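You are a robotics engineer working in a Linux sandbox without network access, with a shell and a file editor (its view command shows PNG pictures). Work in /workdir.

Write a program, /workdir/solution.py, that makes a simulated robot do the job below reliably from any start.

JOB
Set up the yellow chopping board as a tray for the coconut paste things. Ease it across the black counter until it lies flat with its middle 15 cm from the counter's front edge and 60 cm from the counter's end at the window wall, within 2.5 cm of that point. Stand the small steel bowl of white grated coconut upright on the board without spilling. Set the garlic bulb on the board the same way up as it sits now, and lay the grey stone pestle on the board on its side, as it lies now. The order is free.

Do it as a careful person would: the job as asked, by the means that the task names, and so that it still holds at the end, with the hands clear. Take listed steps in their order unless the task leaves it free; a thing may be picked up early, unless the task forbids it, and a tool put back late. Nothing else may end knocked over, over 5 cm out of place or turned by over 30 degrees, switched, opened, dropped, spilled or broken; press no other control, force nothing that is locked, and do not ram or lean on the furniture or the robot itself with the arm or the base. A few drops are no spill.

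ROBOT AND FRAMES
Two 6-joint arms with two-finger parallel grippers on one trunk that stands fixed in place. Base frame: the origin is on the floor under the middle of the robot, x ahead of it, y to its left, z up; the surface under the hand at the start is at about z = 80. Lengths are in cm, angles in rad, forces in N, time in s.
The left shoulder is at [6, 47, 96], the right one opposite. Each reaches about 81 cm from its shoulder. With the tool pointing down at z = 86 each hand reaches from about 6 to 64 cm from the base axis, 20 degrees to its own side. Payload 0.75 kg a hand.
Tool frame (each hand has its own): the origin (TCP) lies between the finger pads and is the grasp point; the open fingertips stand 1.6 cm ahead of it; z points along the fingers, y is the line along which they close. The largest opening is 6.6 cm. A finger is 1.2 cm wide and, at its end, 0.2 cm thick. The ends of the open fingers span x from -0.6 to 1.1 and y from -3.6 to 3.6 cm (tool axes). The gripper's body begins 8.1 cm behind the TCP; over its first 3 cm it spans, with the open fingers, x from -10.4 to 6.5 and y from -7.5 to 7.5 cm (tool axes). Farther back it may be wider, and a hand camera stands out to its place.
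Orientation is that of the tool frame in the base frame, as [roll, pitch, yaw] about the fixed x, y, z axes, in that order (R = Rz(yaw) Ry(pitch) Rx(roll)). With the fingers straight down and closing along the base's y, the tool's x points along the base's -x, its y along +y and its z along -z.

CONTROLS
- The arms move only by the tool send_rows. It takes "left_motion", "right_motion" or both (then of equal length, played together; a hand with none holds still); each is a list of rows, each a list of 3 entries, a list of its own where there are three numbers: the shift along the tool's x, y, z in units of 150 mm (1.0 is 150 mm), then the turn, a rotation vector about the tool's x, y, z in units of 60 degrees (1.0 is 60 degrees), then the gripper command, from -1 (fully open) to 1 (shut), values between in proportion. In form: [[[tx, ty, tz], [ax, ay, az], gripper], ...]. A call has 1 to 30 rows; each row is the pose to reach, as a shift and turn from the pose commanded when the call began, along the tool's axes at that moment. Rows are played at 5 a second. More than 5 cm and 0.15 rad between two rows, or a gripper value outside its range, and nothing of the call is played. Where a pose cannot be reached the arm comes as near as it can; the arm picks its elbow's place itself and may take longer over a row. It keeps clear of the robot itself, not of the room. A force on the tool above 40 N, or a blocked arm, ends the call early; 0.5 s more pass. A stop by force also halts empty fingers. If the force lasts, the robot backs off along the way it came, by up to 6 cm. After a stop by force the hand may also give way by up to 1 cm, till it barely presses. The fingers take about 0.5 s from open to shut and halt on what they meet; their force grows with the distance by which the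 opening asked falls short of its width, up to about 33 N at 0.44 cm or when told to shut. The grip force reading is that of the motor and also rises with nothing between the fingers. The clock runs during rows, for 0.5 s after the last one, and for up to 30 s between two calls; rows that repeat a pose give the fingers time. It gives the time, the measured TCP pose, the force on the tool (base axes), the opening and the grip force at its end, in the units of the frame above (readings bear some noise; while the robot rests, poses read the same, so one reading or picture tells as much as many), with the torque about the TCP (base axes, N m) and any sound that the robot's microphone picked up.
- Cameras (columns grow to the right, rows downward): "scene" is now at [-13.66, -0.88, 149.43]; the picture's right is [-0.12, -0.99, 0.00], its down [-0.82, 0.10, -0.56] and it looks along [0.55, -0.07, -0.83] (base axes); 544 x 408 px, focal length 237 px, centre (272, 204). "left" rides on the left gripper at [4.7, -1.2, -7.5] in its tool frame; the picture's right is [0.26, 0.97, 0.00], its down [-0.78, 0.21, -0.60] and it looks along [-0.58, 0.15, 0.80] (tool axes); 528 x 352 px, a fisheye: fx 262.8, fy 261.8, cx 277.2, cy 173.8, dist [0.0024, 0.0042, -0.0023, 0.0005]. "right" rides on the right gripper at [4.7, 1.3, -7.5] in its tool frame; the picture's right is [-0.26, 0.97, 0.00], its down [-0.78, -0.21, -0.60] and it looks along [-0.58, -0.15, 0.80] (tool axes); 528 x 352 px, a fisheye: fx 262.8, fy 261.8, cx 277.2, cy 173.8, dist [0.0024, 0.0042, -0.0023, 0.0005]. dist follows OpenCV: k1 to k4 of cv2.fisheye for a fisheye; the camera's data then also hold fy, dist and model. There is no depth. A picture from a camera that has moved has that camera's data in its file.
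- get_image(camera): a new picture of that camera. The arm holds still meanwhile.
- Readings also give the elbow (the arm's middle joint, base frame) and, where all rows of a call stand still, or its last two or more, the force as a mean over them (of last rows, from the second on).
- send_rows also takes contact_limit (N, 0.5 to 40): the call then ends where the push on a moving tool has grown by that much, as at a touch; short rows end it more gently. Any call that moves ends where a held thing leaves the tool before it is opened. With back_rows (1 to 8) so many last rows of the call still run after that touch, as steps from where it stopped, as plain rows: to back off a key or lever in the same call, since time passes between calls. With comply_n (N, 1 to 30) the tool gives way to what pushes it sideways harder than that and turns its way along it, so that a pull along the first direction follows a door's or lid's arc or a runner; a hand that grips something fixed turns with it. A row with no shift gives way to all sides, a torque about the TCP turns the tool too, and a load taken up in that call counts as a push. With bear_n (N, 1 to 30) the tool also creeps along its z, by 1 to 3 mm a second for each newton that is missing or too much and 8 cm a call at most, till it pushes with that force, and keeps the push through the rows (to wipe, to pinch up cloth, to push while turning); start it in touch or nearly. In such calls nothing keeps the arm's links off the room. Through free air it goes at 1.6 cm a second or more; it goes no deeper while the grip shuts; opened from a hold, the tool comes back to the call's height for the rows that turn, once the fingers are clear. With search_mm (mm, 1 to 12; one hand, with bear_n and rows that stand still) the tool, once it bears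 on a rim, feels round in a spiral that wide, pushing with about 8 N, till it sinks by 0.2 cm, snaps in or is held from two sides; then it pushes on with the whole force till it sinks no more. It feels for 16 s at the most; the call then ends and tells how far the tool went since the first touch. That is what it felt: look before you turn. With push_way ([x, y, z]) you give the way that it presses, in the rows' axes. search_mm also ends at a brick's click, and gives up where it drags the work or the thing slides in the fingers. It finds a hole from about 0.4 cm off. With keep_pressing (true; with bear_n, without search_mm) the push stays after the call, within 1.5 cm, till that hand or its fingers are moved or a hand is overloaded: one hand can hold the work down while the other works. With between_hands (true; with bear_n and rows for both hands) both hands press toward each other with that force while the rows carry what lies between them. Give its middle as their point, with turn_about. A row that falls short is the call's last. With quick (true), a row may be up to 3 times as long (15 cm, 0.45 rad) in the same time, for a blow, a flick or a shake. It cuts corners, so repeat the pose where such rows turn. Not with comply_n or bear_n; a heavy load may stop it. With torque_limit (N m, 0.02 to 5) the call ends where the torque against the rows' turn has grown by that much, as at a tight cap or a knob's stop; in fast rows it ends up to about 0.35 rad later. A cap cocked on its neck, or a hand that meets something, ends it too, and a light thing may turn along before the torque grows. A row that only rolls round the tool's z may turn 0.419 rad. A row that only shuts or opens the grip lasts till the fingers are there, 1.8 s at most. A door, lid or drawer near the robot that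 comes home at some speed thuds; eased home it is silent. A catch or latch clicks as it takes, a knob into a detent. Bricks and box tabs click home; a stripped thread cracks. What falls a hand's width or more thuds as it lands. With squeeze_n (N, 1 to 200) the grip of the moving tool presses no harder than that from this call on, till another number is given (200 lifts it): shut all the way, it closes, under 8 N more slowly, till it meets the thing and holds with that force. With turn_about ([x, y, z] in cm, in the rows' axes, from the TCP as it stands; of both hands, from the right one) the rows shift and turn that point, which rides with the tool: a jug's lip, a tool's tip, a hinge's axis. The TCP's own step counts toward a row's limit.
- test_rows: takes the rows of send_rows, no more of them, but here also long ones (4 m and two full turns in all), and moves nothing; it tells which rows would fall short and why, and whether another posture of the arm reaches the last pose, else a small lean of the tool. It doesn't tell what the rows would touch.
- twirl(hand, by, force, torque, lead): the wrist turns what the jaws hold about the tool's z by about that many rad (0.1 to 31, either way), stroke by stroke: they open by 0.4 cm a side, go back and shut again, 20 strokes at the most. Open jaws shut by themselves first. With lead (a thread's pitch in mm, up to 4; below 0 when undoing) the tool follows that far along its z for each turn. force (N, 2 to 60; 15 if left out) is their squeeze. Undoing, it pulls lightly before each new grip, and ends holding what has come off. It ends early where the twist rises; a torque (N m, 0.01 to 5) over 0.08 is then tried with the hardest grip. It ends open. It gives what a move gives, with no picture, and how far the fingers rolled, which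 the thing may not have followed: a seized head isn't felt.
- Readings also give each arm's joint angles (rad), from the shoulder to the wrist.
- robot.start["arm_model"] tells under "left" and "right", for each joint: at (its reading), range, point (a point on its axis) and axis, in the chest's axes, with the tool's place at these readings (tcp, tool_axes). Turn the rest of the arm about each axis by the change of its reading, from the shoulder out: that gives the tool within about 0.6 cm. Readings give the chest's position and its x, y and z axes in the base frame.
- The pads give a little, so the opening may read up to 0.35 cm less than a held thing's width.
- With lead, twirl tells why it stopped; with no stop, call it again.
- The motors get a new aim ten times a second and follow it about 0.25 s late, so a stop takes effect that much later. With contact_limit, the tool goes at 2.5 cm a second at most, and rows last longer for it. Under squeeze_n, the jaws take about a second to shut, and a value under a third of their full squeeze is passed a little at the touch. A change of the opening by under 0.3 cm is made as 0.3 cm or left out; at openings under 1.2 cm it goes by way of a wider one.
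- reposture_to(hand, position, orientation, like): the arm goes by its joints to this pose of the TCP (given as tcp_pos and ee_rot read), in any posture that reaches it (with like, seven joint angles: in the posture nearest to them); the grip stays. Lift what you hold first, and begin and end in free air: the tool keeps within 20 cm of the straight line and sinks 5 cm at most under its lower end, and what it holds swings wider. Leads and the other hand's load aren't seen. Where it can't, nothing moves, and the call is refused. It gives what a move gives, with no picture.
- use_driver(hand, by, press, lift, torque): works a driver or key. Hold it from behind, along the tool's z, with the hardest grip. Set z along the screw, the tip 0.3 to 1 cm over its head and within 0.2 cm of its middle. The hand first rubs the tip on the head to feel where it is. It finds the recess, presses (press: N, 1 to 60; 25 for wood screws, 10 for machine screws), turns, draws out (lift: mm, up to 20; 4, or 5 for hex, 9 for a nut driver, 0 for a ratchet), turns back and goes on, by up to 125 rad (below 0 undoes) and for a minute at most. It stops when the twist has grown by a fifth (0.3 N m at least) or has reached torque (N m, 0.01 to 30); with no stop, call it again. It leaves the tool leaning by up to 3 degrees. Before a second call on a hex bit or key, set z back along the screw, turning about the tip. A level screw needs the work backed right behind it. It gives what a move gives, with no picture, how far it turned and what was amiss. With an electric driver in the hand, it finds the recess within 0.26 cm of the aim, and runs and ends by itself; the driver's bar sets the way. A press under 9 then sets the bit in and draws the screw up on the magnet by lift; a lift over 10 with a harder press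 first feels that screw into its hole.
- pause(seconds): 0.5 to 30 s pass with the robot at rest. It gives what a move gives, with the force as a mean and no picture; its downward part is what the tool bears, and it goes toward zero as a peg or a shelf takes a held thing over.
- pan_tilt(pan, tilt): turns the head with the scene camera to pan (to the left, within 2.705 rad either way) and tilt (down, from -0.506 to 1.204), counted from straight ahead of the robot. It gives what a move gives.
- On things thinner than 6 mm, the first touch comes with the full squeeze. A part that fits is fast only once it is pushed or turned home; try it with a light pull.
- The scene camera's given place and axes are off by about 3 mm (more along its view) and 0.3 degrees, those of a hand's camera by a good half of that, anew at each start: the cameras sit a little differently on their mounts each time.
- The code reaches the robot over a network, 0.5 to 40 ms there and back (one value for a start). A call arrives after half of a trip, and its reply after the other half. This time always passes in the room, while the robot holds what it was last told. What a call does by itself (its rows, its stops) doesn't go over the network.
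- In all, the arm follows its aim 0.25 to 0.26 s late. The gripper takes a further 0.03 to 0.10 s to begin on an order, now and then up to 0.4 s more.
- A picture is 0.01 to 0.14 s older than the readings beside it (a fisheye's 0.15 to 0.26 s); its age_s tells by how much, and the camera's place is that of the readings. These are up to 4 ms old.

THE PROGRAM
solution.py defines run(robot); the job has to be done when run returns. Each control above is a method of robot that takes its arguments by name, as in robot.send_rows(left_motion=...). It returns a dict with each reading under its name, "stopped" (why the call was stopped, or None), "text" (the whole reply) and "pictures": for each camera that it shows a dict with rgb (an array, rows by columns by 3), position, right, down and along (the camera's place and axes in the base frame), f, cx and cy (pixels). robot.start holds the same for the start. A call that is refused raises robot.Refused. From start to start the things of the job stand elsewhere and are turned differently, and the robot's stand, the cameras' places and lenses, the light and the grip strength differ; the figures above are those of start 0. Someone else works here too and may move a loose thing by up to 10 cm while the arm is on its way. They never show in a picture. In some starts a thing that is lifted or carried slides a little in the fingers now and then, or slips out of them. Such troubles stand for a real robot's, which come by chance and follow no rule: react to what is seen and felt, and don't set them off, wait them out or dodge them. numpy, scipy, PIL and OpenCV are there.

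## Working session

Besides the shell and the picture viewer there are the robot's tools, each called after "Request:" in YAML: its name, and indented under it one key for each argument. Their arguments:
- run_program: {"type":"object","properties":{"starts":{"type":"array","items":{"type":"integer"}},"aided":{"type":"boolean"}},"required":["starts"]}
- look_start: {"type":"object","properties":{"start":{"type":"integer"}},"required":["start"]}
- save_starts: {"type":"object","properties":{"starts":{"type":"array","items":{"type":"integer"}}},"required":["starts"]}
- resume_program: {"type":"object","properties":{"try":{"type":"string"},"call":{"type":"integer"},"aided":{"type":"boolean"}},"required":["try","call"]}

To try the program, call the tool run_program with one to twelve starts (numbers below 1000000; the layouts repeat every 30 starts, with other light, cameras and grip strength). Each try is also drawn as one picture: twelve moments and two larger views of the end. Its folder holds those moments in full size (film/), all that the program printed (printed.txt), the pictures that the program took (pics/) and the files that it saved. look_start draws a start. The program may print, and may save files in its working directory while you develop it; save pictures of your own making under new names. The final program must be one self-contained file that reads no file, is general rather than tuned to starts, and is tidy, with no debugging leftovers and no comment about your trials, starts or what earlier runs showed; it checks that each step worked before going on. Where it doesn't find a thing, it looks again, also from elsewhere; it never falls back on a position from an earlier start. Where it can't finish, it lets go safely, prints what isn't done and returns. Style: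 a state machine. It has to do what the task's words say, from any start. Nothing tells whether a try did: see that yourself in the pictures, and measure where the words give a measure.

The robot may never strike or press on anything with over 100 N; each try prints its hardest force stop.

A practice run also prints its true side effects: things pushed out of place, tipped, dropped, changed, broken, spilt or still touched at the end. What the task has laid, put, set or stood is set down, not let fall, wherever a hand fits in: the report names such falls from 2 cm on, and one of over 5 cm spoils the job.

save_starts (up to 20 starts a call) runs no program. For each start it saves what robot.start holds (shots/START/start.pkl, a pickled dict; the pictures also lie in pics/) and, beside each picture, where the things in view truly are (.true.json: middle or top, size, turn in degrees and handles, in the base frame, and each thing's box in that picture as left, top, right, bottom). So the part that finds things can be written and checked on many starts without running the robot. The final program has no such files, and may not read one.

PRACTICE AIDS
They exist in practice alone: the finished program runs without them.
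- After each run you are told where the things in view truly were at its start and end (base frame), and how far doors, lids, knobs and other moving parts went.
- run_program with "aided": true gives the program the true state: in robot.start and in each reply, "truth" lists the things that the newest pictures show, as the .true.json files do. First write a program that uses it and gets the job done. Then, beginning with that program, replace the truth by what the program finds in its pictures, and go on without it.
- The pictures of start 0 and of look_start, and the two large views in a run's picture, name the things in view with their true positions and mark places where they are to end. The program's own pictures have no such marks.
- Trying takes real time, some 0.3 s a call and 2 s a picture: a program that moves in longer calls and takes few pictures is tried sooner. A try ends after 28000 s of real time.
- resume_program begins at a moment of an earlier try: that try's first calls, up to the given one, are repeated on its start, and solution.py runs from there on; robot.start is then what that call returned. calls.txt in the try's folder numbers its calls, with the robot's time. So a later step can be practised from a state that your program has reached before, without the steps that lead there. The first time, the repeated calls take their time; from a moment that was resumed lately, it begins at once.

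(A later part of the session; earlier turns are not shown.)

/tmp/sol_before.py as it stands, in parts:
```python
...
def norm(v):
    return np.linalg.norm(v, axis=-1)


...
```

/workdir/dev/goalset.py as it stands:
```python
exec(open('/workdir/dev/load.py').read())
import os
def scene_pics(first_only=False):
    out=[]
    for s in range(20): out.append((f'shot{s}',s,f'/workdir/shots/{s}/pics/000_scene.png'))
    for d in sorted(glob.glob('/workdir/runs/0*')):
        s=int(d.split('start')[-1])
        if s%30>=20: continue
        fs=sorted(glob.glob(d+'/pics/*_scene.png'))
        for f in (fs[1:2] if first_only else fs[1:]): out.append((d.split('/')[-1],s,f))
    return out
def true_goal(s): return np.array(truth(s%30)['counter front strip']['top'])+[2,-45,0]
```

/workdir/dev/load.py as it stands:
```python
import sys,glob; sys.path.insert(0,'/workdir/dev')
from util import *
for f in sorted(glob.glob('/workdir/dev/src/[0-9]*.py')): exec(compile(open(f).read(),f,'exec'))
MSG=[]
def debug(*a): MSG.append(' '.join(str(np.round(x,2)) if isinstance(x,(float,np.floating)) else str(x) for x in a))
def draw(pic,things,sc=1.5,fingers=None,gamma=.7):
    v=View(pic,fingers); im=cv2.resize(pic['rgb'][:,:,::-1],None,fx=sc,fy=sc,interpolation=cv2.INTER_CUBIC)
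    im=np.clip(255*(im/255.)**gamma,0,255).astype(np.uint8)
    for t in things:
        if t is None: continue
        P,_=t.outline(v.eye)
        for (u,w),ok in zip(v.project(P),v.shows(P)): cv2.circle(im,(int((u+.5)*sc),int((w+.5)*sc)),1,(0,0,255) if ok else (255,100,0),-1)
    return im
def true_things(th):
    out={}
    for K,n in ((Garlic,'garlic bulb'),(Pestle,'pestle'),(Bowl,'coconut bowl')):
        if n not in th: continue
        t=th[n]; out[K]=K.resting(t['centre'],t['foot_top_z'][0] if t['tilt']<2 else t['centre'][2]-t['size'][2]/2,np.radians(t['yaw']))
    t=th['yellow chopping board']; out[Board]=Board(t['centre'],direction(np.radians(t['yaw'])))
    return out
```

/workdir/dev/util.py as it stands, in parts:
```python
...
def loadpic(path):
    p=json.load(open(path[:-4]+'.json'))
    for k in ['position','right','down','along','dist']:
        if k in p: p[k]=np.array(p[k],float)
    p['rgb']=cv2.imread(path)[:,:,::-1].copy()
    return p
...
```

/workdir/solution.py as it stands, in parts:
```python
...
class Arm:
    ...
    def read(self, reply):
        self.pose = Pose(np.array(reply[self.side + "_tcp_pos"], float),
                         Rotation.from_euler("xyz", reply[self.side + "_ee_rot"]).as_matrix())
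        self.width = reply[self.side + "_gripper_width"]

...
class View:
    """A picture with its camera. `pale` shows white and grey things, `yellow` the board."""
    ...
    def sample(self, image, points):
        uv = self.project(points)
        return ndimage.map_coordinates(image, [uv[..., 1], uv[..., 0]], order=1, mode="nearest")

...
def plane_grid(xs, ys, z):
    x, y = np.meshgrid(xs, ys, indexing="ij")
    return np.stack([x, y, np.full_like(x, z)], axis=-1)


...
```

Request:
run_program:
  starts: [20,21,22,23,24,25,26,27,28,29]

```text
start 20: the program ran to its end; ended at 144 s after 89 calls; force stops 0; side effects: none; picture: runs/034_start20/film.png
truly, at the start (base frame, cm): yellow chopping board middle [30.0, 1.1, 80.4], turned 0.0 degrees; counter front strip top [33.0, 40.0, 80.0], turned -90.0 degrees; coconut bowl middle [46.9, -31.3, 82.1], turned -97.0 degrees; garlic bulb middle [47.2, -12.1, 82.1], turned -63.0 degrees; pestle middle [36.9, 28.2, 81.9], turned -81.0 degrees; right burner knob middle [60.7, 20.6, 86.8], turned to 0.0 degrees (shut 0.0, open 180.0); serving spoon middle [48.2, 30.0, 81.1], turned 86.0 degrees; green plastic basin middle [64.7, -7.5, 85.6], turned -90.0 degrees; potato middle [66.9, -4.5, 82.5], turned -70.0 degrees; trivet middle [29.2, -49.0, 80.9], turned -90.0 degrees; black cooking pot middle [77.4, 19.3, 100.2], turned -20.0 degrees; steel pot lid middle [77.4, 19.3, 107.4], turned -90.0 degrees
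truly, at the end (base frame, cm): yellow chopping board middle [34.7, -4.7, 80.4], turned 0.0 degrees; counter front strip top [33.0, 40.0, 80.0], turned -90.0 degrees; coconut bowl middle [32.0, -12.4, 83.0], turned -59.0 degrees; garlic bulb middle [40.9, -3.4, 83.0], turned -61.0 degrees; pestle middle [33.7, 3.3, 82.8], turned 3.0 degrees; trivet middle [29.2, -49.0, 80.9], turned -90.0 degrees; serving spoon middle [48.2, 30.0, 81.1], turned 86.0 degrees; blender speed dial middle [60.7, -46.0, 88.5], turned to 0.0 degrees (shut 0.0, open 120.0); left burner knob middle [60.7, 55.0, 86.8], turned to 0.0 degrees (shut 0.0, open 180.0); blender cord middle [59.6, -58.7, 82.4]; small steel bowl middle [67.1, 43.4, 93.3], turned -90.0 degrees; wooden spatula middle [67.4, 53.9, 99.5], turned 39.0 degrees; blender jug middle [70.0, -48.5, 105.3], turned -90.0 degrees; blender lid middle [70.0, -46.0, 116.2], turned -90.0 degrees; blender middle [70.0, -46.0, 87.5], turned -90.0 degrees; right burner knob middle [60.7, 20.6, 86.8], turned to 0.0 degrees (shut 0.0, open 180.0)
truly, parts that move: right burner knob turns from 0 (shut) to 180 (open) degrees: 0 at the start, 0 to 0 on the way, 0 at the end; left burner knob turns from 0 (shut) to 180 (open) degrees: 0 at the start, 0 to 0 on the way, 0 at the end; blender speed dial turns from 0 (shut) to 120 (open) degrees: 0 at the start, 0 to 0 on the way, 0 at the end; grocery cupboard drawer slides from 0 (shut) to 595 (open) mm: 0 at the start, 0 to 0 on the way, 0 at the end
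The tray is set.

start 21: the program ran to its end; ended at 144 s after 89 calls; force stops 0; side effects: none; picture: runs/034_start21/film.png
truly, at the start (base frame, cm): yellow chopping board middle [32.0, 0.9, 80.4], turned 0.0 degrees; counter front strip top [33.0, 40.0, 80.0], turned -90.0 degrees; coconut bowl middle [46.6, -29.9, 82.1], turned -74.0 degrees; garlic bulb middle [55.0, 11.2, 82.1], turned -47.0 degrees; pestle middle [32.6, 25.9, 81.9], turned -94.0 degrees; right burner knob middle [60.7, 20.6, 86.8], turned to 0.0 degrees (shut 0.0, open 180.0); serving spoon middle [48.6, 30.0, 81.1], turned 86.0 degrees; green plastic basin middle [65.1, -7.5, 85.6], turned -90.0 degrees
truly, at the end (base frame, cm): yellow chopping board middle [34.9, -4.5, 80.4], turned 0.0 degrees; counter front strip top [33.0, 40.0, 80.0], turned -90.0 degrees; coconut bowl middle [31.1, -11.1, 83.0], turned -33.0 degrees; garlic bulb middle [41.6, -3.6, 83.0], turned -48.0 degrees; pestle middle [33.6, 4.5, 82.8], turned -1.0 degrees; trivet middle [29.6, -49.0, 80.9], turned -90.0 degrees; blender plug middle [50.0, -63.8, 96.0], turned -180.0 degrees; serving spoon middle [48.6, 30.0, 81.1], turned 86.0 degrees; blender speed dial middle [60.7, -46.0, 88.5], turned to 0.0 degrees (shut 0.0, open 120.0); left burner knob middle [60.7, 55.0, 86.8], turned to 0.0 degrees (shut 0.0, open 180.0); blender cord middle [59.6, -58.7, 82.4]; small steel bowl middle [67.1, 43.4, 93.3], turned -90.0 degrees; wooden spatula middle [67.4, 53.9, 99.5], turned 39.0 degrees; blender jug middle [70.0, -48.5, 105.3], turned -90.0 degrees; blender lid middle [70.0, -46.0, 116.2], turned -90.0 degrees; blender middle [70.0, -46.0, 87.5], turned -90.0 degrees
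truly, parts that move: right burner knob turns from 0 (shut) to 180 (open) degrees: 0 at the start, 0 to 0 on the way, 0 at the end; left burner knob turns from 0 (shut) to 180 (open) degrees: 0 at the start, 0 to 0 on the way, 0 at the end; blender speed dial turns from 0 (shut) to 120 (open) degrees: 0 at the start, 0 to 0 on the way, 0 at the end; grocery cupboard drawer slides from 0 (shut) to 595 (open) mm: 0 at the start, 0 to 0 on the way, 0 at the end
The tray is set.

start 22: the program ran to its end; ended at 141 s after 90 calls; force stops 0; side effects: none; picture: runs/034_start22/film.png
truly, at the start (base frame, cm): yellow chopping board middle [30.7, 0.6, 80.4], turned 0.0 degrees; counter front strip top [33.0, 40.0, 80.0], turned -90.0 degrees; coconut bowl middle [48.5, -31.3, 82.1], turned 40.0 degrees; garlic bulb middle [47.0, -7.0, 82.1], turned -162.0 degrees; pestle middle [29.8, 34.0, 81.9], turned 138.0 degrees; right burner knob middle [60.7, 20.6, 86.8], turned to 0.0 degrees (shut 0.0, open 180.0); serving spoon middle [47.8, 30.0, 81.1], turned 86.0 degrees; green plastic basin middle [64.3, -7.5, 85.6], turned -90.0 degrees; potato middle [66.5, -4.5, 82.5], turned -70.0 degrees; trivet middle [28.8, -49.0, 80.9], turned -90.0 degrees
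truly, at the end (base frame, cm): yellow chopping board middle [34.6, -5.0, 80.4], turned 0.0 degrees; counter front strip top [33.0, 40.0, 80.0], turned -90.0 degrees; coconut bowl middle [32.1, -14.4, 83.0], turned 81.0 degrees; garlic bulb middle [40.9, -5.2, 83.0], turned -166.0 degrees; pestle middle [34.7, 3.1, 82.8], turned 179.0 degrees; trivet middle [28.8, -49.0, 80.9], turned -90.0 degrees; serving spoon middle [47.8, 30.0, 81.1], turned 86.0 degrees; blender speed dial middle [60.7, -46.0, 88.5], turned to 0.0 degrees (shut 0.0, open 120.0); left burner knob middle [60.7, 55.0, 86.8], turned to 0.0 degrees (shut 0.0, open 180.0); blender cord middle [59.6, -58.7, 82.4]; small steel bowl middle [67.1, 43.4, 93.3], turned -90.0 degrees; wooden spatula middle [67.4, 53.9, 99.5], turned 39.0 degrees; blender jug middle [70.0, -48.5, 105.3], turned -90.0 degrees; blender lid middle [70.0, -46.0, 116.2], turned -90.0 degrees; blender middle [70.0, -46.0, 87.5], turned -90.0 degrees; right burner knob middle [60.7, 20.6, 86.8], turned to 0.0 degrees (shut 0.0, open 180.0)
truly, parts that move: right burner knob turns from 0 (shut) to 180 (open) degrees: 0 at the start, 0 to 0 on the way, 0 at the end; left burner knob turns from 0 (shut) to 180 (open) degrees: 0 at the start, 0 to 0 on the way, 0 at the end; blender speed dial turns from 0 (shut) to 120 (open) degrees: 0 at the start, 0 to 0 on the way, 0 at the end
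The tray is set.

start 23: the program ran to its end; ended at 148 s after 92 calls; force stops 0; side effects: none; picture: runs/034_start23/film.png
truly, at the start (base frame, cm): yellow chopping board middle [39.5, 5.8, 80.4], turned 0.0 degrees; counter front strip top [43.0, 40.0, 80.0], turned -90.0 degrees; coconut bowl middle [59.7, -29.7, 82.1], turned 156.0 degrees; garlic bulb middle [60.0, -9.4, 82.1], turned -95.0 degrees; pestle middle [45.1, 31.9, 81.9], turned 154.0 degrees; serving spoon middle [59.5, 30.0, 81.1], turned 86.0 degrees; right burner knob middle [70.7, 20.6, 86.8], turned to 0.0 degrees (shut 0.0, open 180.0)
truly, at the end (base frame, cm): yellow chopping board middle [44.6, -4.9, 80.4], turned 0.0 degrees; counter front strip top [43.0, 40.0, 80.0], turned -90.0 degrees; coconut bowl middle [41.7, -12.0, 83.0], turned -170.0 degrees; garlic bulb middle [50.7, -3.7, 83.0], turned -77.0 degrees; pestle middle [44.6, 4.8, 82.8], turned -179.0 degrees; trivet middle [40.5, -49.0, 80.9], turned -90.0 degrees; blender plug middle [60.0, -63.8, 96.0], turned 180.0 degrees; serving spoon middle [59.5, 30.0, 81.1], turned 86.0 degrees; blender speed dial middle [70.7, -46.0, 88.5], turned to 0.0 degrees (shut 0.0, open 120.0); left burner knob middle [70.7, 55.0, 86.8], turned to 0.0 degrees (shut 0.0, open 180.0); blender cord middle [69.6, -58.7, 82.4]; grocery cupboard drawer middle [59.3, -40.0, 67.8], slid to 0.0 (shut 0.0, open 59.5)
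truly, parts that move: right burner knob turns from 0 (shut) to 180 (open) degrees: 0 at the start, 0 to 0 on the way, 0 at the end; left burner knob turns from 0 (shut) to 180 (open) degrees: 0 at the start, 0 to 0 on the way, 0 at the end; grocery cupboard drawer slides from 0 (shut) to 595 (open) mm: 0 at the start, 0 to 0 on the way, 0 at the end; blender speed dial turns from 0 (shut) to 120 (open) degrees: 0 at the start, 0 to 0 on the way, 0 at the end; right vessel cupboard door turns from 0 (shut) to 108 (open) degrees: 0 at the start, 0 to 0 on the way, 0 at the end
The tray is set.

start 24: the program ran to its end; ended at 146 s after 90 calls; force stops 0; side effects: none; picture: runs/034_start24/film.png
truly, at the start (base frame, cm): yellow chopping board middle [33.0, 3.2, 80.4], turned 0.0 degrees; counter front strip top [38.0, 40.0, 80.0], turned -90.0 degrees; coconut bowl middle [33.6, -28.5, 82.1], turned 166.0 degrees; garlic bulb middle [54.9, 0.3, 82.1], turned -26.0 degrees; pestle middle [41.9, 36.0, 81.9], turned -125.0 degrees; serving spoon middle [54.4, 30.0, 81.1], turned 86.0 degrees; right burner knob middle [65.7, 20.6, 86.8], turned to 0.0 degrees (shut 0.0, open 180.0); green plastic basin middle [70.9, -7.5, 85.6], turned -90.0 degrees; trivet middle [35.4, -49.0, 80.9], turned -90.0 degrees; small steel bowl middle [72.1, 43.4, 93.3], turned -90.0 degrees; potato middle [73.1, -4.5, 82.5], turned -70.0 degrees
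truly, at the end (base frame, cm): yellow chopping board middle [40.1, -5.3, 80.4], turned 6.0 degrees; counter front strip top [38.0, 40.0, 80.0], turned -90.0 degrees; coconut bowl middle [38.4, -13.0, 83.0], turned -174.0 degrees; garlic bulb middle [44.5, -2.6, 83.0], turned -20.0 degrees; pestle middle [40.1, 3.5, 82.8], turned -170.0 degrees; trivet middle [35.4, -49.0, 80.9], turned -90.0 degrees; blender plug middle [55.0, -63.8, 96.0], turned 180.0 degrees; serving spoon middle [54.4, 30.0, 81.1], turned 86.0 degrees; blender speed dial middle [65.7, -46.0, 88.5], turned to 0.0 degrees (shut 0.0, open 120.0); left burner knob middle [65.7, 55.0, 86.8], turned to 0.0 degrees (shut 0.0, open 180.0); blender cord middle [64.6, -58.7, 82.4]; small steel bowl middle [72.1, 43.4, 93.3], turned -90.0 degrees; grocery cupboard drawer middle [54.3, -40.0, 67.8], slid to 0.0 (shut 0.0, open 59.5); wooden spatula middle [72.4, 53.9, 99.5], turned 39.0 degrees; blender jug middle [75.0, -48.5, 105.3], turned -90.0 degrees
truly, parts that move: right burner knob turns from 0 (shut) to 180 (open) degrees: 0 at the start, 0 to 0 on the way, 0 at the end; left burner knob turns from 0 (shut) to 180 (open) degrees: 0 at the start, 0 to 0 on the way, 0 at the end; grocery cupboard drawer slides from 0 (shut) to 595 (open) mm: 0 at the start, 0 to 0 on the way, 0 at the end; blender speed dial turns from 0 (shut) to 120 (open) degrees: 0 at the start, 0 to 0 on the way, 0 at the end
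The tray is set.

start 25: the program ran to its end; ended at 146 s after 92 calls; force stops 0; side effects: none; picture: runs/034_start25/film.png
truly, at the start (base frame, cm): yellow chopping board middle [38.6, -6.5, 80.4], turned 0.0 degrees; counter front strip top [43.0, 35.0, 80.0], turned -90.0 degrees; coconut bowl middle [55.5, -33.4, 82.1], turned -98.0 degrees; garlic bulb middle [56.0, -9.6, 82.1], turned 22.0 degrees; pestle middle [45.8, 17.7, 81.9], turned 52.0 degrees; serving spoon middle [58.6, 25.0, 81.1], turned 86.0 degrees; right burner knob middle [70.7, 15.6, 86.8], turned to 0.0 degrees (shut 0.0, open 180.0)
truly, at the end (base frame, cm): yellow chopping board middle [45.2, -9.6, 80.4], turned 13.0 degrees; counter front strip top [43.0, 35.0, 80.0], turned -90.0 degrees; coconut bowl middle [44.5, -17.9, 83.0], turned -73.0 degrees; garlic bulb middle [50.7, -6.8, 83.0], turned 29.0 degrees; pestle middle [43.2, 0.0, 82.8], turned -179.0 degrees; trivet middle [39.6, -54.0, 80.9], turned -90.0 degrees; blender plug middle [60.0, -68.8, 96.0], turned 180.0 degrees; serving spoon middle [58.6, 25.0, 81.1], turned 86.0 degrees; blender speed dial middle [70.7, -51.0, 88.5], turned to 0.0 degrees (shut 0.0, open 120.0); left burner knob middle [70.7, 50.0, 86.8], turned to 0.0 degrees (shut 0.0, open 180.0); grocery cupboard drawer middle [59.3, -45.0, 67.8], slid to 0.0 (shut 0.0, open 59.5)
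truly, parts that move: right burner knob turns from 0 (shut) to 180 (open) degrees: 0 at the start, 0 to 0 on the way, 0 at the end; blender speed dial turns from 0 (shut) to 120 (open) degrees: 0 at the start, 0 to 0 on the way, 0 at the end; grocery cupboard drawer slides from 0 (shut) to 595 (open) mm: 0 at the start, 0 to 0 on the way, 0 at the end; left burner knob turns from 0 (shut) to 180 (open) degrees: 0 at the start, 0 to 0 on the way, 0 at the end
The tray is set.

start 26: the program ran to its end; ended at 150 s after 94 calls; force stops 0; side effects: none; picture: runs/034_start26/film.png
truly, at the start (base frame, cm): yellow chopping board middle [34.2, -6.8, 80.4], turned 0.0 degrees; counter front strip top [38.0, 30.0, 80.0], turned -90.0 degrees; coconut bowl middle [48.9, -38.7, 82.1], turned 79.0 degrees; garlic bulb middle [56.1, -3.1, 82.1], turned 4.0 degrees; pestle middle [35.7, 22.3, 81.9], turned 29.0 degrees; serving spoon middle [52.5, 20.0, 81.1], turned 86.0 degrees; right burner knob middle [65.7, 10.6, 86.8], turned to 0.0 degrees (shut 0.0, open 180.0); green plastic basin middle [69.0, -17.5, 85.6], turned -90.0 degrees
truly, at the end (base frame, cm): yellow chopping board middle [40.4, -15.2, 80.4], turned -1.0 degrees; counter front strip top [38.0, 30.0, 80.0], turned -90.0 degrees; coconut bowl middle [37.8, -21.3, 83.0], turned 107.0 degrees; garlic bulb middle [46.8, -14.4, 83.0], turned 12.0 degrees; pestle middle [40.1, -4.8, 82.8], turned -14.0 degrees; trivet middle [33.5, -59.0, 80.9], turned -90.0 degrees; blender plug middle [55.0, -73.8, 96.0], turned 180.0 degrees; serving spoon middle [52.5, 20.0, 81.1], turned 86.0 degrees; left burner knob middle [65.7, 45.0, 86.8], turned to 0.0 degrees (shut 0.0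, open 180.0); blender speed dial middle [65.7, -56.0, 88.5], turned to 0.0 degrees (shut 0.0, open 120.0); grocery cupboard drawer middle [54.3, -50.0, 67.8], slid to 0.0 (shut 0.0, open 59.5); wooden spatula middle [72.4, 43.9, 99.5], turned 39.0 degrees; small steel bowl middle [72.1, 33.4, 93.3], turned -90.0 degrees; blender cord middle [64.6, -68.7, 82.4]; blender jug middle [75.0, -58.5, 105.3], turned -90.0 degrees
truly, parts that move: right burner knob turns from 0 (shut) to 180 (open) degrees: 0 at the start, 0 to 0 on the way, 0 at the end; left burner knob turns from 0 (shut) to 180 (open) degrees: 0 at the start, 0 to 0 on the way, 0 at the end; blender speed dial turns from 0 (shut) to 120 (open) degrees: 0 at the start, 0 to 0 on the way, 0 at the end; grocery cupboard drawer slides from 0 (shut) to 595 (open) mm: 0 at the start, 0 to 0 on the way, 0 at the end; right vessel cupboard door turns from 0 (shut) to 108 (open) degrees: 0 at the start, 0 to 0 on the way, 0 at the end
The tray is set.

start 27: the program ran to its end; ended at 149 s after 97 calls; force stops 0; side effects: none; picture: runs/034_start27/film.png
truly, at the start (base frame, cm): yellow chopping board middle [35.1, -4.5, 80.4], turned 0.0 degrees; counter front strip top [38.0, 35.0, 80.0], turned -90.0 degrees; coconut bowl middle [33.4, -35.1, 82.1], turned -7.0 degrees; garlic bulb middle [50.2, -13.2, 82.1], turned -87.0 degrees; pestle middle [43.0, 22.9, 81.9], turned -92.0 degrees; serving spoon middle [52.8, 25.0, 81.1], turned 86.0 degrees; right burner knob middle [65.7, 15.6, 86.8], turned to 0.0 degrees (shut 0.0, open 180.0); green plastic basin middle [69.3, -12.5, 85.6], turned -90.0 degrees; trivet middle [33.8, -54.0, 80.9], turned -90.0 degrees;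 potato middle [71.5, -9.5, 82.5], turned -70.0 degrees; blender speed dial middle [65.7, -51.0, 88.5], turned to 0.0 degrees (shut 0.0, open 120.0)
truly, at the end (base frame, cm): yellow chopping board middle [40.2, -10.3, 80.4], turned 0.0 degrees; counter front strip top [38.0, 35.0, 80.0], turned -90.0 degrees; coconut bowl middle [38.0, -18.2, 83.0], turned 20.0 degrees; garlic bulb middle [46.7, -8.9, 83.0], turned -91.0 degrees; pestle middle [39.5, -1.2, 82.8], turned -14.0 degrees; trivet middle [33.8, -54.0, 80.9], turned -90.0 degrees; serving spoon middle [52.8, 25.0, 81.1], turned 86.0 degrees; blender speed dial middle [65.7, -51.0, 88.5], turned to 0.0 degrees (shut 0.0, open 120.0); left burner knob middle [65.7, 50.0, 86.8], turned to 0.0 degrees (shut 0.0, open 180.0); grocery cupboard drawer middle [54.3, -45.0, 67.8], slid to 0.0 (shut 0.0, open 59.5); wooden spatula middle [72.4, 48.9, 99.5], turned 39.0 degrees; blender cord middle [64.6, -63.7, 82.4]; small steel bowl middle [72.1, 38.4, 93.3], turned -90.0 degrees; blender jug middle [75.0, -53.5, 105.3], turned -90.0 degrees
truly, parts that move: right burner knob turns from 0 (shut) to 180 (open) degrees: 0 at the start, 0 to 0 on the way, 0 at the end; blender speed dial turns from 0 (shut) to 120 (open) degrees: 0 at the start, 0 to 0 on the way, 0 at the end; left burner knob turns from 0 (shut) to 180 (open) degrees: 0 at the start, 0 to 0 on the way, 0 at the end; grocery cupboard drawer slides from 0 (shut) to 595 (open) mm: 0 at the start, 0 to 0 on the way, 0 at the end
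The tray is set.

start 28: the program ran to its end; ended at 144 s after 88 calls; force stops 0; side effects: none; picture: runs/034_start28/film.png
truly, at the start (base frame, cm): yellow chopping board middle [32.5, 2.2, 80.4], turned 0.0 degrees; counter front strip top [38.0, 40.0, 80.0], turned -90.0 degrees; coconut bowl middle [42.3, -28.0, 82.1], turned -109.0 degrees; garlic bulb middle [58.1, -8.4, 82.1], turned -145.0 degrees; pestle middle [39.9, 36.5, 81.9], turned -86.0 degrees; right burner knob middle [65.7, 20.6, 86.8], turned to 0.0 degrees (shut 0.0, open 180.0); serving spoon middle [57.0, 31.4, 81.1], turned 86.0 degrees
truly, at the end (base frame, cm): yellow chopping board middle [39.8, -5.4, 80.4], turned 0.0 degrees; counter front strip top [38.0, 40.0, 80.0], turned -90.0 degrees; coconut bowl middle [37.5, -12.6, 83.0], turned -85.0 degrees; garlic bulb middle [45.7, -3.3, 83.0], turned -150.0 degrees; pestle middle [38.5, 2.1, 82.8], turned -6.0 degrees; trivet middle [38.0, -47.6, 80.9], turned -90.0 degrees; blender plug middle [55.0, -63.8, 96.0], turned -180.0 degrees; serving spoon middle [57.0, 31.4, 81.1], turned 86.0 degrees; blender speed dial middle [65.7, -46.0, 88.5], turned to 0.0 degrees (shut 0.0, open 120.0); left burner knob middle [65.7, 55.0, 86.8], turned to 0.0 degrees (shut 0.0, open 180.0); blender cord middle [64.6, -58.7, 82.4]; grocery cupboard drawer middle [54.3, -40.0, 67.8], slid to 0.0 (shut 0.0, open 59.5); small steel bowl middle [72.1, 43.4, 93.3], turned -90.0 degrees; wooden spatula middle [72.4, 53.9, 99.5], turned 39.0 degrees; blender jug middle [75.0, -48.5, 105.3], turned -90.0 degrees
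truly, parts that move: right burner knob turns from 0 (shut) to 180 (open) degrees: 0 at the start, 0 to 0 on the way, 0 at the end; left burner knob turns from 0 (shut) to 180 (open) degrees: 0 at the start, 0 to 0 on the way, 0 at the end; grocery cupboard drawer slides from 0 (shut) to 595 (open) mm: 0 at the start, 0 to 0 on the way, 0 at the end; blender speed dial turns from 0 (shut) to 120 (open) degrees: 0 at the start, 0 to 0 on the way, 0 at the end
The tray is set.

start 29: the program ran to its end; ended at 140 s after 89 calls; force stops 0; side effects: none; picture: runs/034_start29/film.png
truly, at the start (base frame, cm): yellow chopping board middle [30.9, -4.8, 80.4], turned 0.0 degrees; counter front strip top [33.0, 35.0, 80.0], turned -90.0 degrees; coconut bowl middle [47.0, -40.6, 82.1], turned 176.0 degrees; garlic bulb middle [46.6, -9.4, 82.1], turned -55.0 degrees; pestle middle [23.7, 20.1, 81.9], turned -91.0 degrees; right burner knob middle [60.7, 15.6, 86.8], turned to 0.0 degrees (shut 0.0, open 180.0); green plastic basin middle [63.9, -12.5, 85.6], turned -90.0 degrees; trivet middle [28.4, -54.0, 80.9], turned -90.0 degrees; serving spoon middle [47.4, 25.0, 81.1], turned 86.0 degrees; blender speed dial middle [60.7, -51.0, 88.5], turned to 0.0 degrees (shut 0.0, open 120.0); potato middle [66.1, -9.5, 82.5], turned -70.0 degrees; blender lid middle [70.0, -51.0, 116.2], turned -90.0 degrees; blender jug middle [70.0, -53.5, 105.3], turned -90.0 degrees; blender plug middle [50.0, -68.8, 96.0], turned -180.0 degrees; black cooking pot middle [77.4, 14.3, 100.2], turned -20.0 degrees; steel pot lid middle [77.4, 14.3, 107.4], turned -90.0 degrees
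truly, at the end (base frame, cm): yellow chopping board middle [34.9, -10.4, 80.4], turned 0.0 degrees; counter front strip top [33.0, 35.0, 80.0], turned -90.0 degrees; coconut bowl middle [32.9, -17.8, 83.0], turned -144.0 degrees; garlic bulb middle [41.6, -8.0, 83.0], turned -60.0 degrees; pestle middle [34.1, -2.7, 82.8], turned -3.0 degrees; trivet middle [28.4, -54.0, 80.9], turned -90.0 degrees; blender plug middle [50.0, -68.8, 96.0], turned -180.0 degrees; serving spoon middle [47.4, 25.0, 81.1], turned 86.0 degrees; blender speed dial middle [60.7, -51.0, 88.5], turned to 0.0 degrees (shut 0.0, open 120.0); left burner knob middle [60.7, 50.0, 86.8], turned to 0.0 degrees (shut 0.0, open 180.0); wooden spatula middle [67.4, 48.9, 99.5], turned 39.0 degrees; small steel bowl middle [67.1, 38.4, 93.3], turned -90.0 degrees; blender cord middle [59.6, -63.7, 82.4]; blender jug middle [70.0, -53.5, 105.3], turned -90.0 degrees; blender lid middle [70.0, -51.0, 116.2], turned -90.0 degrees; red frying pan middle [69.9, 54.6, 97.8], turned 155.0 degrees
truly, parts that move: right burner knob turns from 0 (shut) to 180 (open) degrees: 0 at the start, 0 to 0 on the way, 0 at the end; blender speed dial turns from 0 (shut) to 120 (open) degrees: 0 at the start, 0 to 0 on the way, 0 at the end; left burner knob turns from 0 (shut) to 180 (open) degrees: 0 at the start, 0 to 0 on the way, 0 at the end
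The tray is set.
```

```bash
cd /workdir/dev; cat > /tmp/chk.py <<'E'
import numpy as np
D={20:((34.7,-4.7,0),(33,40),(32.0,-12.4),(40.9,-3.4),(33.7,3.3,3)),
21:((34.9,-4.5,0),(33,40),(31.1,-11.1),(41.6,-3.6),(33.6,4.5,-1)),
22:((34.6,-5.0,0),(33,40),(32.1,-14.4),(40.9,-5.2),(34.7,3.1,179)),
23:((44.6,-4.9,0),(43,40),(41.7,-12.0),(50.7,-3.7),(44.6,4.8,-179)),
24:((40.1,-5.3,6),(38,40),(38.4,-13.0),(44.5,-2.6),(40.1,3.5,-170)),
25:((45.2,-9.6,13),(43,35),(44.5,-17.9),(50.7,-6.8),(43.2,0.0,-179)),
26:((40.4,-15.2,-1),(38,30),(37.8,-21.3),(46.8,-14.4),(40.1,-4.8,-14)),
27:((40.2,-10.3,0),(38,35),(38.0,-18.2),(46.7,-8.9),(39.5,-1.2,-14)),
28:((39.8,-5.4,0),(38,40),(37.5,-12.6),(45.7,-3.3),(38.5,2.1,-6)),
29:((34.9,-10.4,0),(33,35),(32.9,-17.8),(41.6,-8.0),(34.1,-2.7,-3))}
for s,(b,c,bo,g,p) in D.items():
    goal=np.array(c)+[2,-45]; a=np.radians(b[2]); R=np.array([[np.cos(a),-np.sin(a)],[np.sin(a),np.cos(a)]])
    dep=lambda q:np.min(np.array([10.5,15])-np.abs((np.array(q[:2])-b[:2])@R))
    d=np.array([np.cos(np.radians(p[2])),np.sin(np.radians(p[2]))])
    print(s,'board off %.2f'%np.linalg.norm(goal-b[:2]),'bowl base margin %.1f'%(dep(bo)-4.6),'garlic %.1f'%(dep(g)-2.25),'pestle ends %.1f'%min(dep(np.array(p[:2])+k*7.55*d) for k in(-1,1)))
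E
python /tmp/chk.py; for s in 20 21 22 23 24 25 26 27 28 29; do echo "== $s"; cat ../runs/034_start$s/printed.txt; done; cat t_flakes.py; ls ../runs/034_start20 ../runs/034_start20/film; ls ../runs/034_start20/pics | head -80
```

```text
20 board off 0.42 bowl base margin 2.7 garlic 2.1 pestle ends 2.0
21 board off 0.51 bowl base margin 2.1 garlic 1.5 pestle ends 1.7
22 board off 0.40 bowl base margin 1.0 garlic 2.0 pestle ends 2.9
23 board off 0.41 bowl base margin 3.0 garlic 2.1 pestle ends 3.0
24 board off 0.32 bowl base margin 2.9 garlic 3.6 pestle ends 2.0
25 board off 0.45 bowl base margin 2.5 garlic 2.3 pestle ends 2.9
26 board off 0.45 bowl base margin 3.4 garlic 1.9 pestle ends 2.7
27 board off 0.36 bowl base margin 2.5 garlic 1.8 pestle ends 2.5
28 board off 0.45 bowl base margin 3.2 garlic 2.3 pestle ends 1.7
29 board off 0.41 bowl base margin 3.0 garlic 1.5 pestle ends 2.2
== 20
The tray is set.
== 21
The tray is set.
== 22
The tray is set.
== 23
The tray is set.
== 24
The tray is set.
== 25
The tray is set.
== 26
The tray is set.
== 27
The tray is set.
== 28
The tray is set.
== 29
The tray is set.
exec(open('/workdir/dev/goalset.py').read())
from multiprocessing import Pool
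def specks(d):
    s=int(d.split('start')[-1]); th=truth(s%30); b0=np.array(th['coconut bowl']['centre']); tg=true_goal(s)
    fs=sorted(glob.glob(d+'/pics/*_scene.png'))[1:]
    if len(fs)<5: return None
    P=[loadpic(f) for f in fs]; first=P[0]; last=[p for p in P if norm(p['along']-first['along'])<.01][-1]
    grid=plane_grid(np.arange(tg[0]-14,tg[0]+24,.2),np.arange(b0[1]-9,tg[1]-16.5,.2),80.)
    a,b=[View(p).sample(View(p).pale,grid) for p in (first,last)]
    a=np.where(norm(grid[...,:2]-b0[:2]-[2,-1])<8.5,np.median(a),a)
    hot=(b>ndimage.maximum_filter(a,7)+35)&(b>ndimage.median_filter(b,15)+55)
    return ndimage.label(hot)[1]
if __name__=='__main__':
    D=[d for r in sys.argv[1:] for d in sorted(glob.glob(f'/workdir/runs/{r}*'))]
    with Pool(2) as pool: R=pool.map(specks,D)
    print(len(D),[(d.split('/')[-1],r) for d,r in zip(D,R) if r])
../runs/034_start20:
calls.txt
film
film.png
pics
printed.txt
solution.py

../runs/034_start20/film:
00_0s.png
01_15s.png
02_31s.png
03_44s.png
04_52s.png
05_66s.png
06_77s.png
07_92s.png
08_105s.png
09_119s.png
10_131s.png
11_144s.png
000_left.json
000_left.png
000_right.json
000_right.png
000_scene.json
000_scene.png
007_scene.json
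007_scene.png
010_right.json
010_right.png
012_right.json
012_right.png
014_right.json
014_right.png
017_right.json
017_right.png
019_right.json
019_right.png
020_scene.json
020_scene.png
023_right.json
023_right.png
024_scene.json
024_scene.png
034_scene.json
034_scene.png
037_scene.json
037_scene.png
043_scene.json
043_scene.png
050_scene.json
050_scene.png
052_right.json
052_right.png
055_right.json
055_right.png
057_right.json
057_right.png
060_right.json
060_right.png
062_right.json
062_right.png
063_scene.json
063_scene.png
066_right.json
066_right.png
067_scene.json
067_scene.png
078_scene.json
078_scene.png
081_left.json
081_left.png
083_left.json
083_left.png
085_left.json
085_left.png
090_left.json
090_left.png
092_left.json
092_left.png
093_scene.json
093_scene.png
097_left.json
097_left.png
098_scene.json
098_scene.png
107_scene.json
107_scene.png
```

View /workdir/runs/034_start25/film.png

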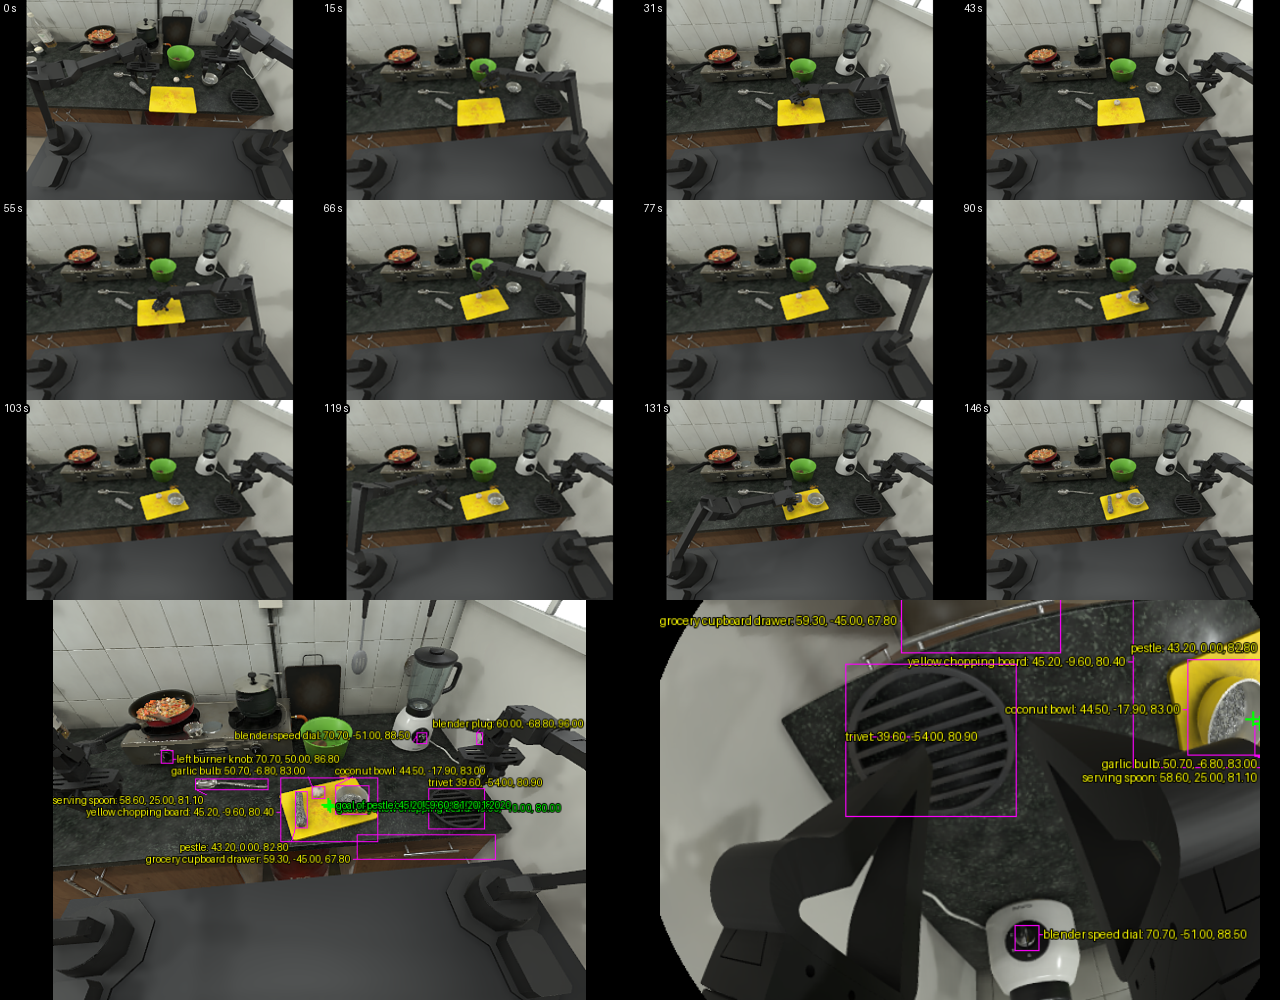

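```bash
cd /workdir/dev; cat > /tmp/ends.py <<'E'
exec(open('/workdir/dev/goalset.py').read())
from PIL import Image
C={20:(33,40),21:(33,40),22:(33,40),23:(43,40),24:(38,40),25:(43,35),26:(38,30),27:(38,35),28:(38,40),29:(33,35)}
tiles=[]
for s,c in C.items():
    f=sorted(glob.glob(f'/workdir/runs/034_start{s}/pics/*_scene.png'))[-1]
    p=loadpic(f); v=View(p); g=np.array(c)+[2,-45]
    grid=plane_grid(np.arange(g[0]+24,g[0]-17,-.13),np.arange(g[1]+24,g[1]-40,-.13),80.9)
    im=np.stack([v.sample(np.asarray(p['rgb'],np.float32)[...,k],grid) for k in range(3)],-1).astype(np.uint8).copy()
    cv2.putText(im,str(s),(5,22),0,0.8,(0,255,0),2); tiles.append(im)
tiles+= [np.zeros_like(tiles[0])]*2
Image.fromarray(np.vstack([np.hstack(tiles[i:i+3]) for i in range(0,12,3)])).save('/tmp/ends034.png')
E
python /tmp/ends.py; for s in 20 21 22 23 24 25 26 27 28 29; do grep -ci "stopp\|refus" ../runs/034_start$s/calls.txt; done; head -5 ../runs/034_start20/calls.txt; cmp ../solution.py ../runs/034_start20/solution.py && echo same
```

```text
0
0
0
0
0
0
0
0
0
0
1 3.6 s send_rows
2 4.3 s reposture_to
3 7.5 s send_rows
4 8.2 s reposture_to
5 9.4 s pan_tilt
same
```

View /tmp/ends034.png

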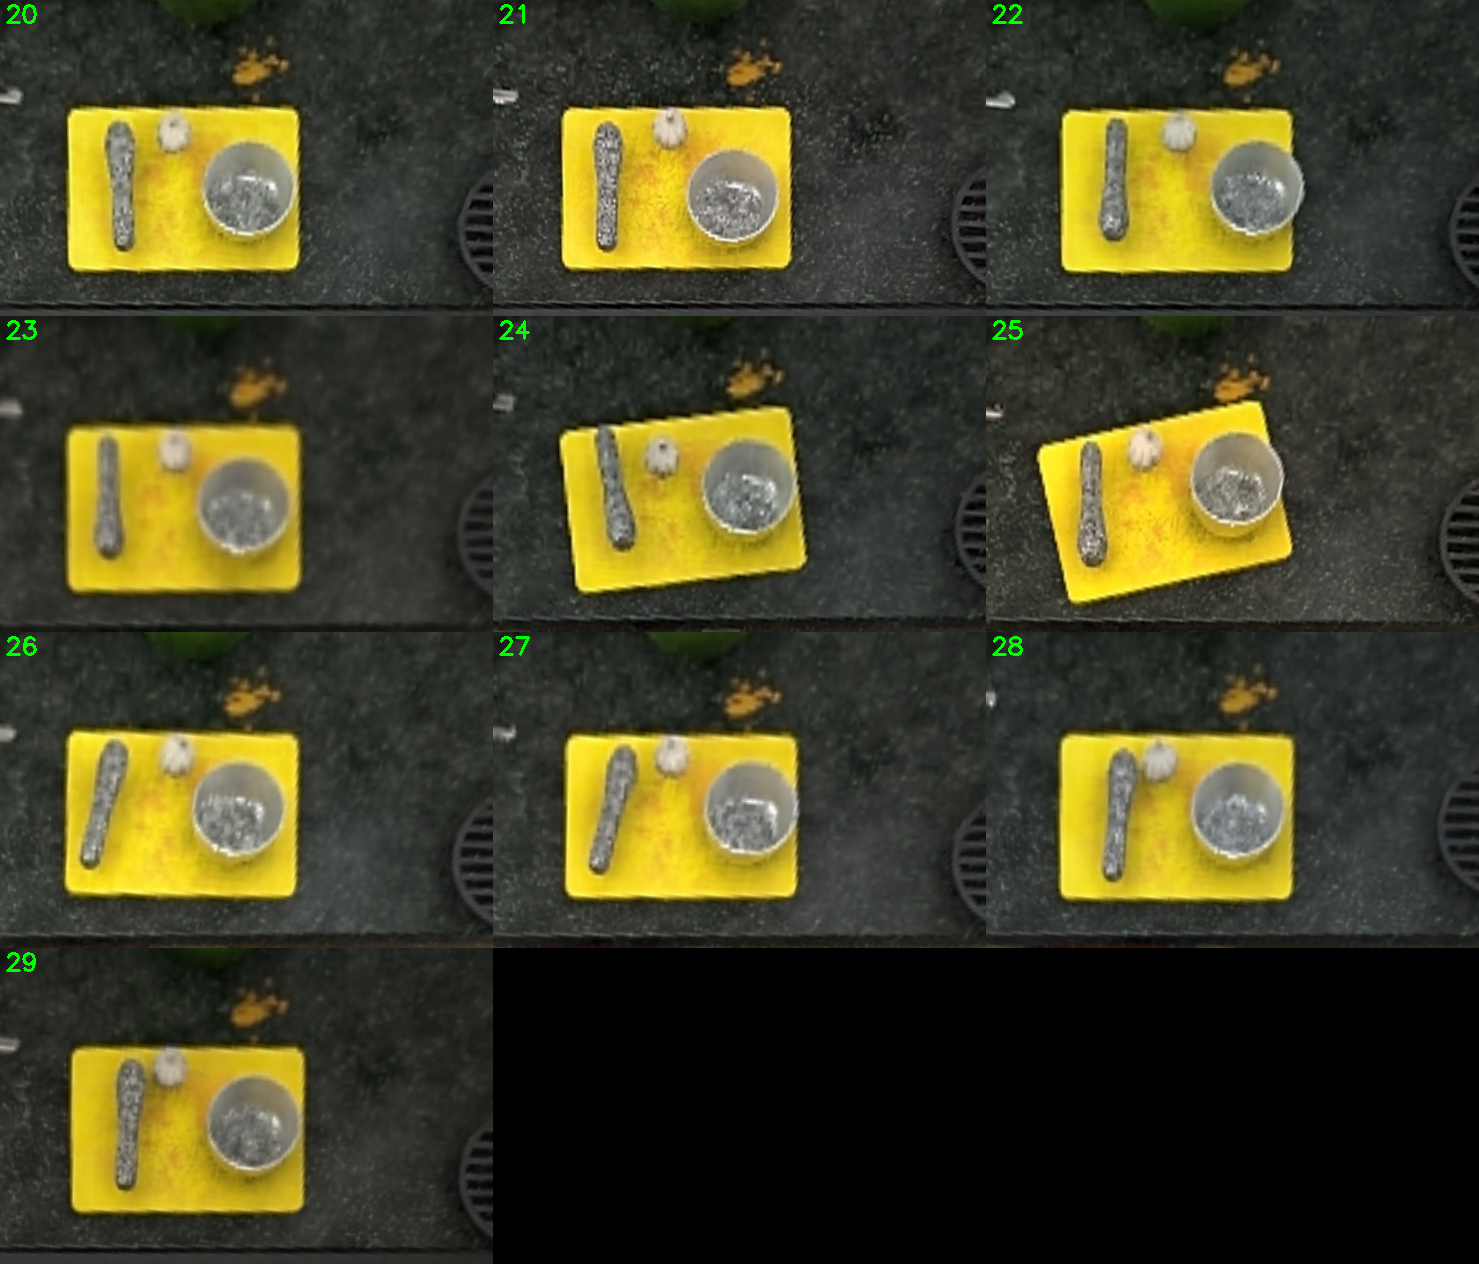

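```bash
cd /workdir; for d in runs/033_start*; do echo "== $d $(cmp -s solution.py $d/solution.py && echo same)"; cat $d/printed.txt; done; grep -n "open(\|truth\|imwrite\|pickle" solution.py
```

```text
== runs/033_start270 same
carry: something has been moved
The tray is set.
== runs/033_start272 same
The tray is set.
== runs/033_start274 same
The tray is set.
== runs/033_start275 same
The tray is set.
== runs/033_start277 same
carry: stopped in row 22 (left hand): the held thing left the tool; the commanded pose is now the measured one
The tray is set.
== runs/033_start279 same
The tray is set.
== runs/033_start280 same
The tray is set.
== runs/033_start283 same
The tray is set.
== runs/033_start284 same
carry: stopped in row 9 (left hand): the held thing left the tool; the commanded pose is now the measured one
The tray is set.
== runs/033_start287 same
carry: stopped in row 12 (left hand): the held thing left the tool; the commanded pose is now the measured one
The tray is set.
```

```bash
cd /workdir; python - <<'E'
import glob
from PIL import Image
rows=[]
for s in (277,284,287):
    fs=sorted(glob.glob(f'runs/033_start{s}/pics/*_left.png'))[1:]
    print(s,[f.split('/')[-1] for f in fs])
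    rows.append([Image.open(f).resize((264,176)) for f in fs[3:8]])
im=Image.new('RGB',(264*5,176*3))
for j,r in enumerate(rows):
    for i,t in enumerate(r): im.paste(t,(264*i,176*j))
im.save('/tmp/slips033.png')
E
```

```text
277 ['026_left.png', '028_left.png', '030_left.png', '033_left.png', '035_left.png', '102_left.png', '105_left.png', '107_left.png', '109_left.png', '111_left.png', '116_left.png']
284 ['010_left.png', '012_left.png', '014_left.png', '017_left.png', '019_left.png', '022_left.png', '081_left.png', '083_left.png', '085_left.png', '088_left.png', '090_left.png', '101_left.png', '104_left.png', '106_left.png', '108_left.png', '110_left.png', '115_left.png']
287 ['084_left.png', '087_left.png', '089_left.png', '092_left.png', '095_left.png', '106_left.png', '108_left.png', '111_left.png', '113_left.png', '115_left.png', '120_left.png']
```

View /tmp/slips033.png

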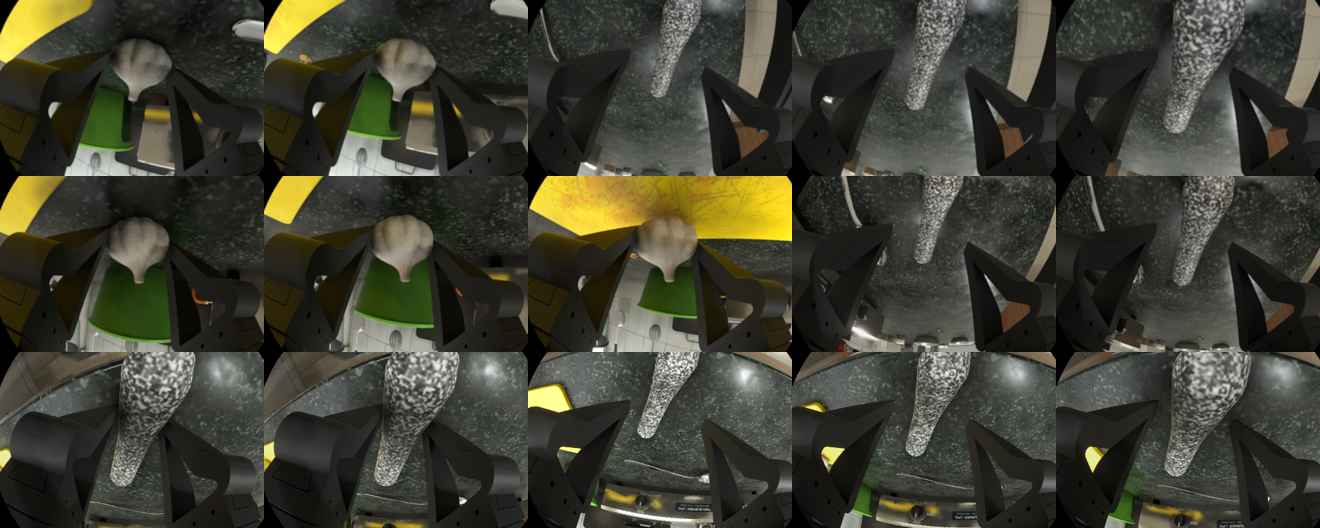

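```bash
cd /workdir; python - <<'E'
import glob
from PIL import Image, ImageDraw
rows=[]
for s,lo,hi in ((277,34,64),(284,87,116)):
    fs=[f for f in sorted(glob.glob(f'runs/033_start{s}/pics/*.png')) if lo<=int(f.split('/')[-1][:3])<=hi]
    print(s,[f.split('/')[-1] for f in fs])
    r=[]
    for f in fs[:12]:
        t=Image.open(f).convert('RGB')
        if 'scene' in f: t=t.crop((130,130,430,330))
        t=t.resize((240,160)); ImageDraw.Draw(t).text((3,3),f'{s} '+f.split('/')[-1],fill=(0,255,0)); r.append(t)
    rows+= [r[:6],r[6:]]
im=Image.new('RGB',(240*6,160*4))
for j,r in enumerate(rows):
    for i,t in enumerate(r): im.paste(t,(240*i,160*j))
im.save('/tmp/slips033b.png')
E
```

```text
277 ['035_left.png', '036_scene.png', '046_scene.png', '049_right.png', '051_right.png', '053_right.png', '057_right.png', '059_right.png', '060_scene.png', '062_right.png', '063_scene.png']
284 ['088_left.png', '090_left.png', '091_scene.png', '099_scene.png', '101_left.png', '104_left.png', '106_left.png', '108_left.png', '110_left.png', '111_scene.png', '115_left.png', '116_scene.png']
```

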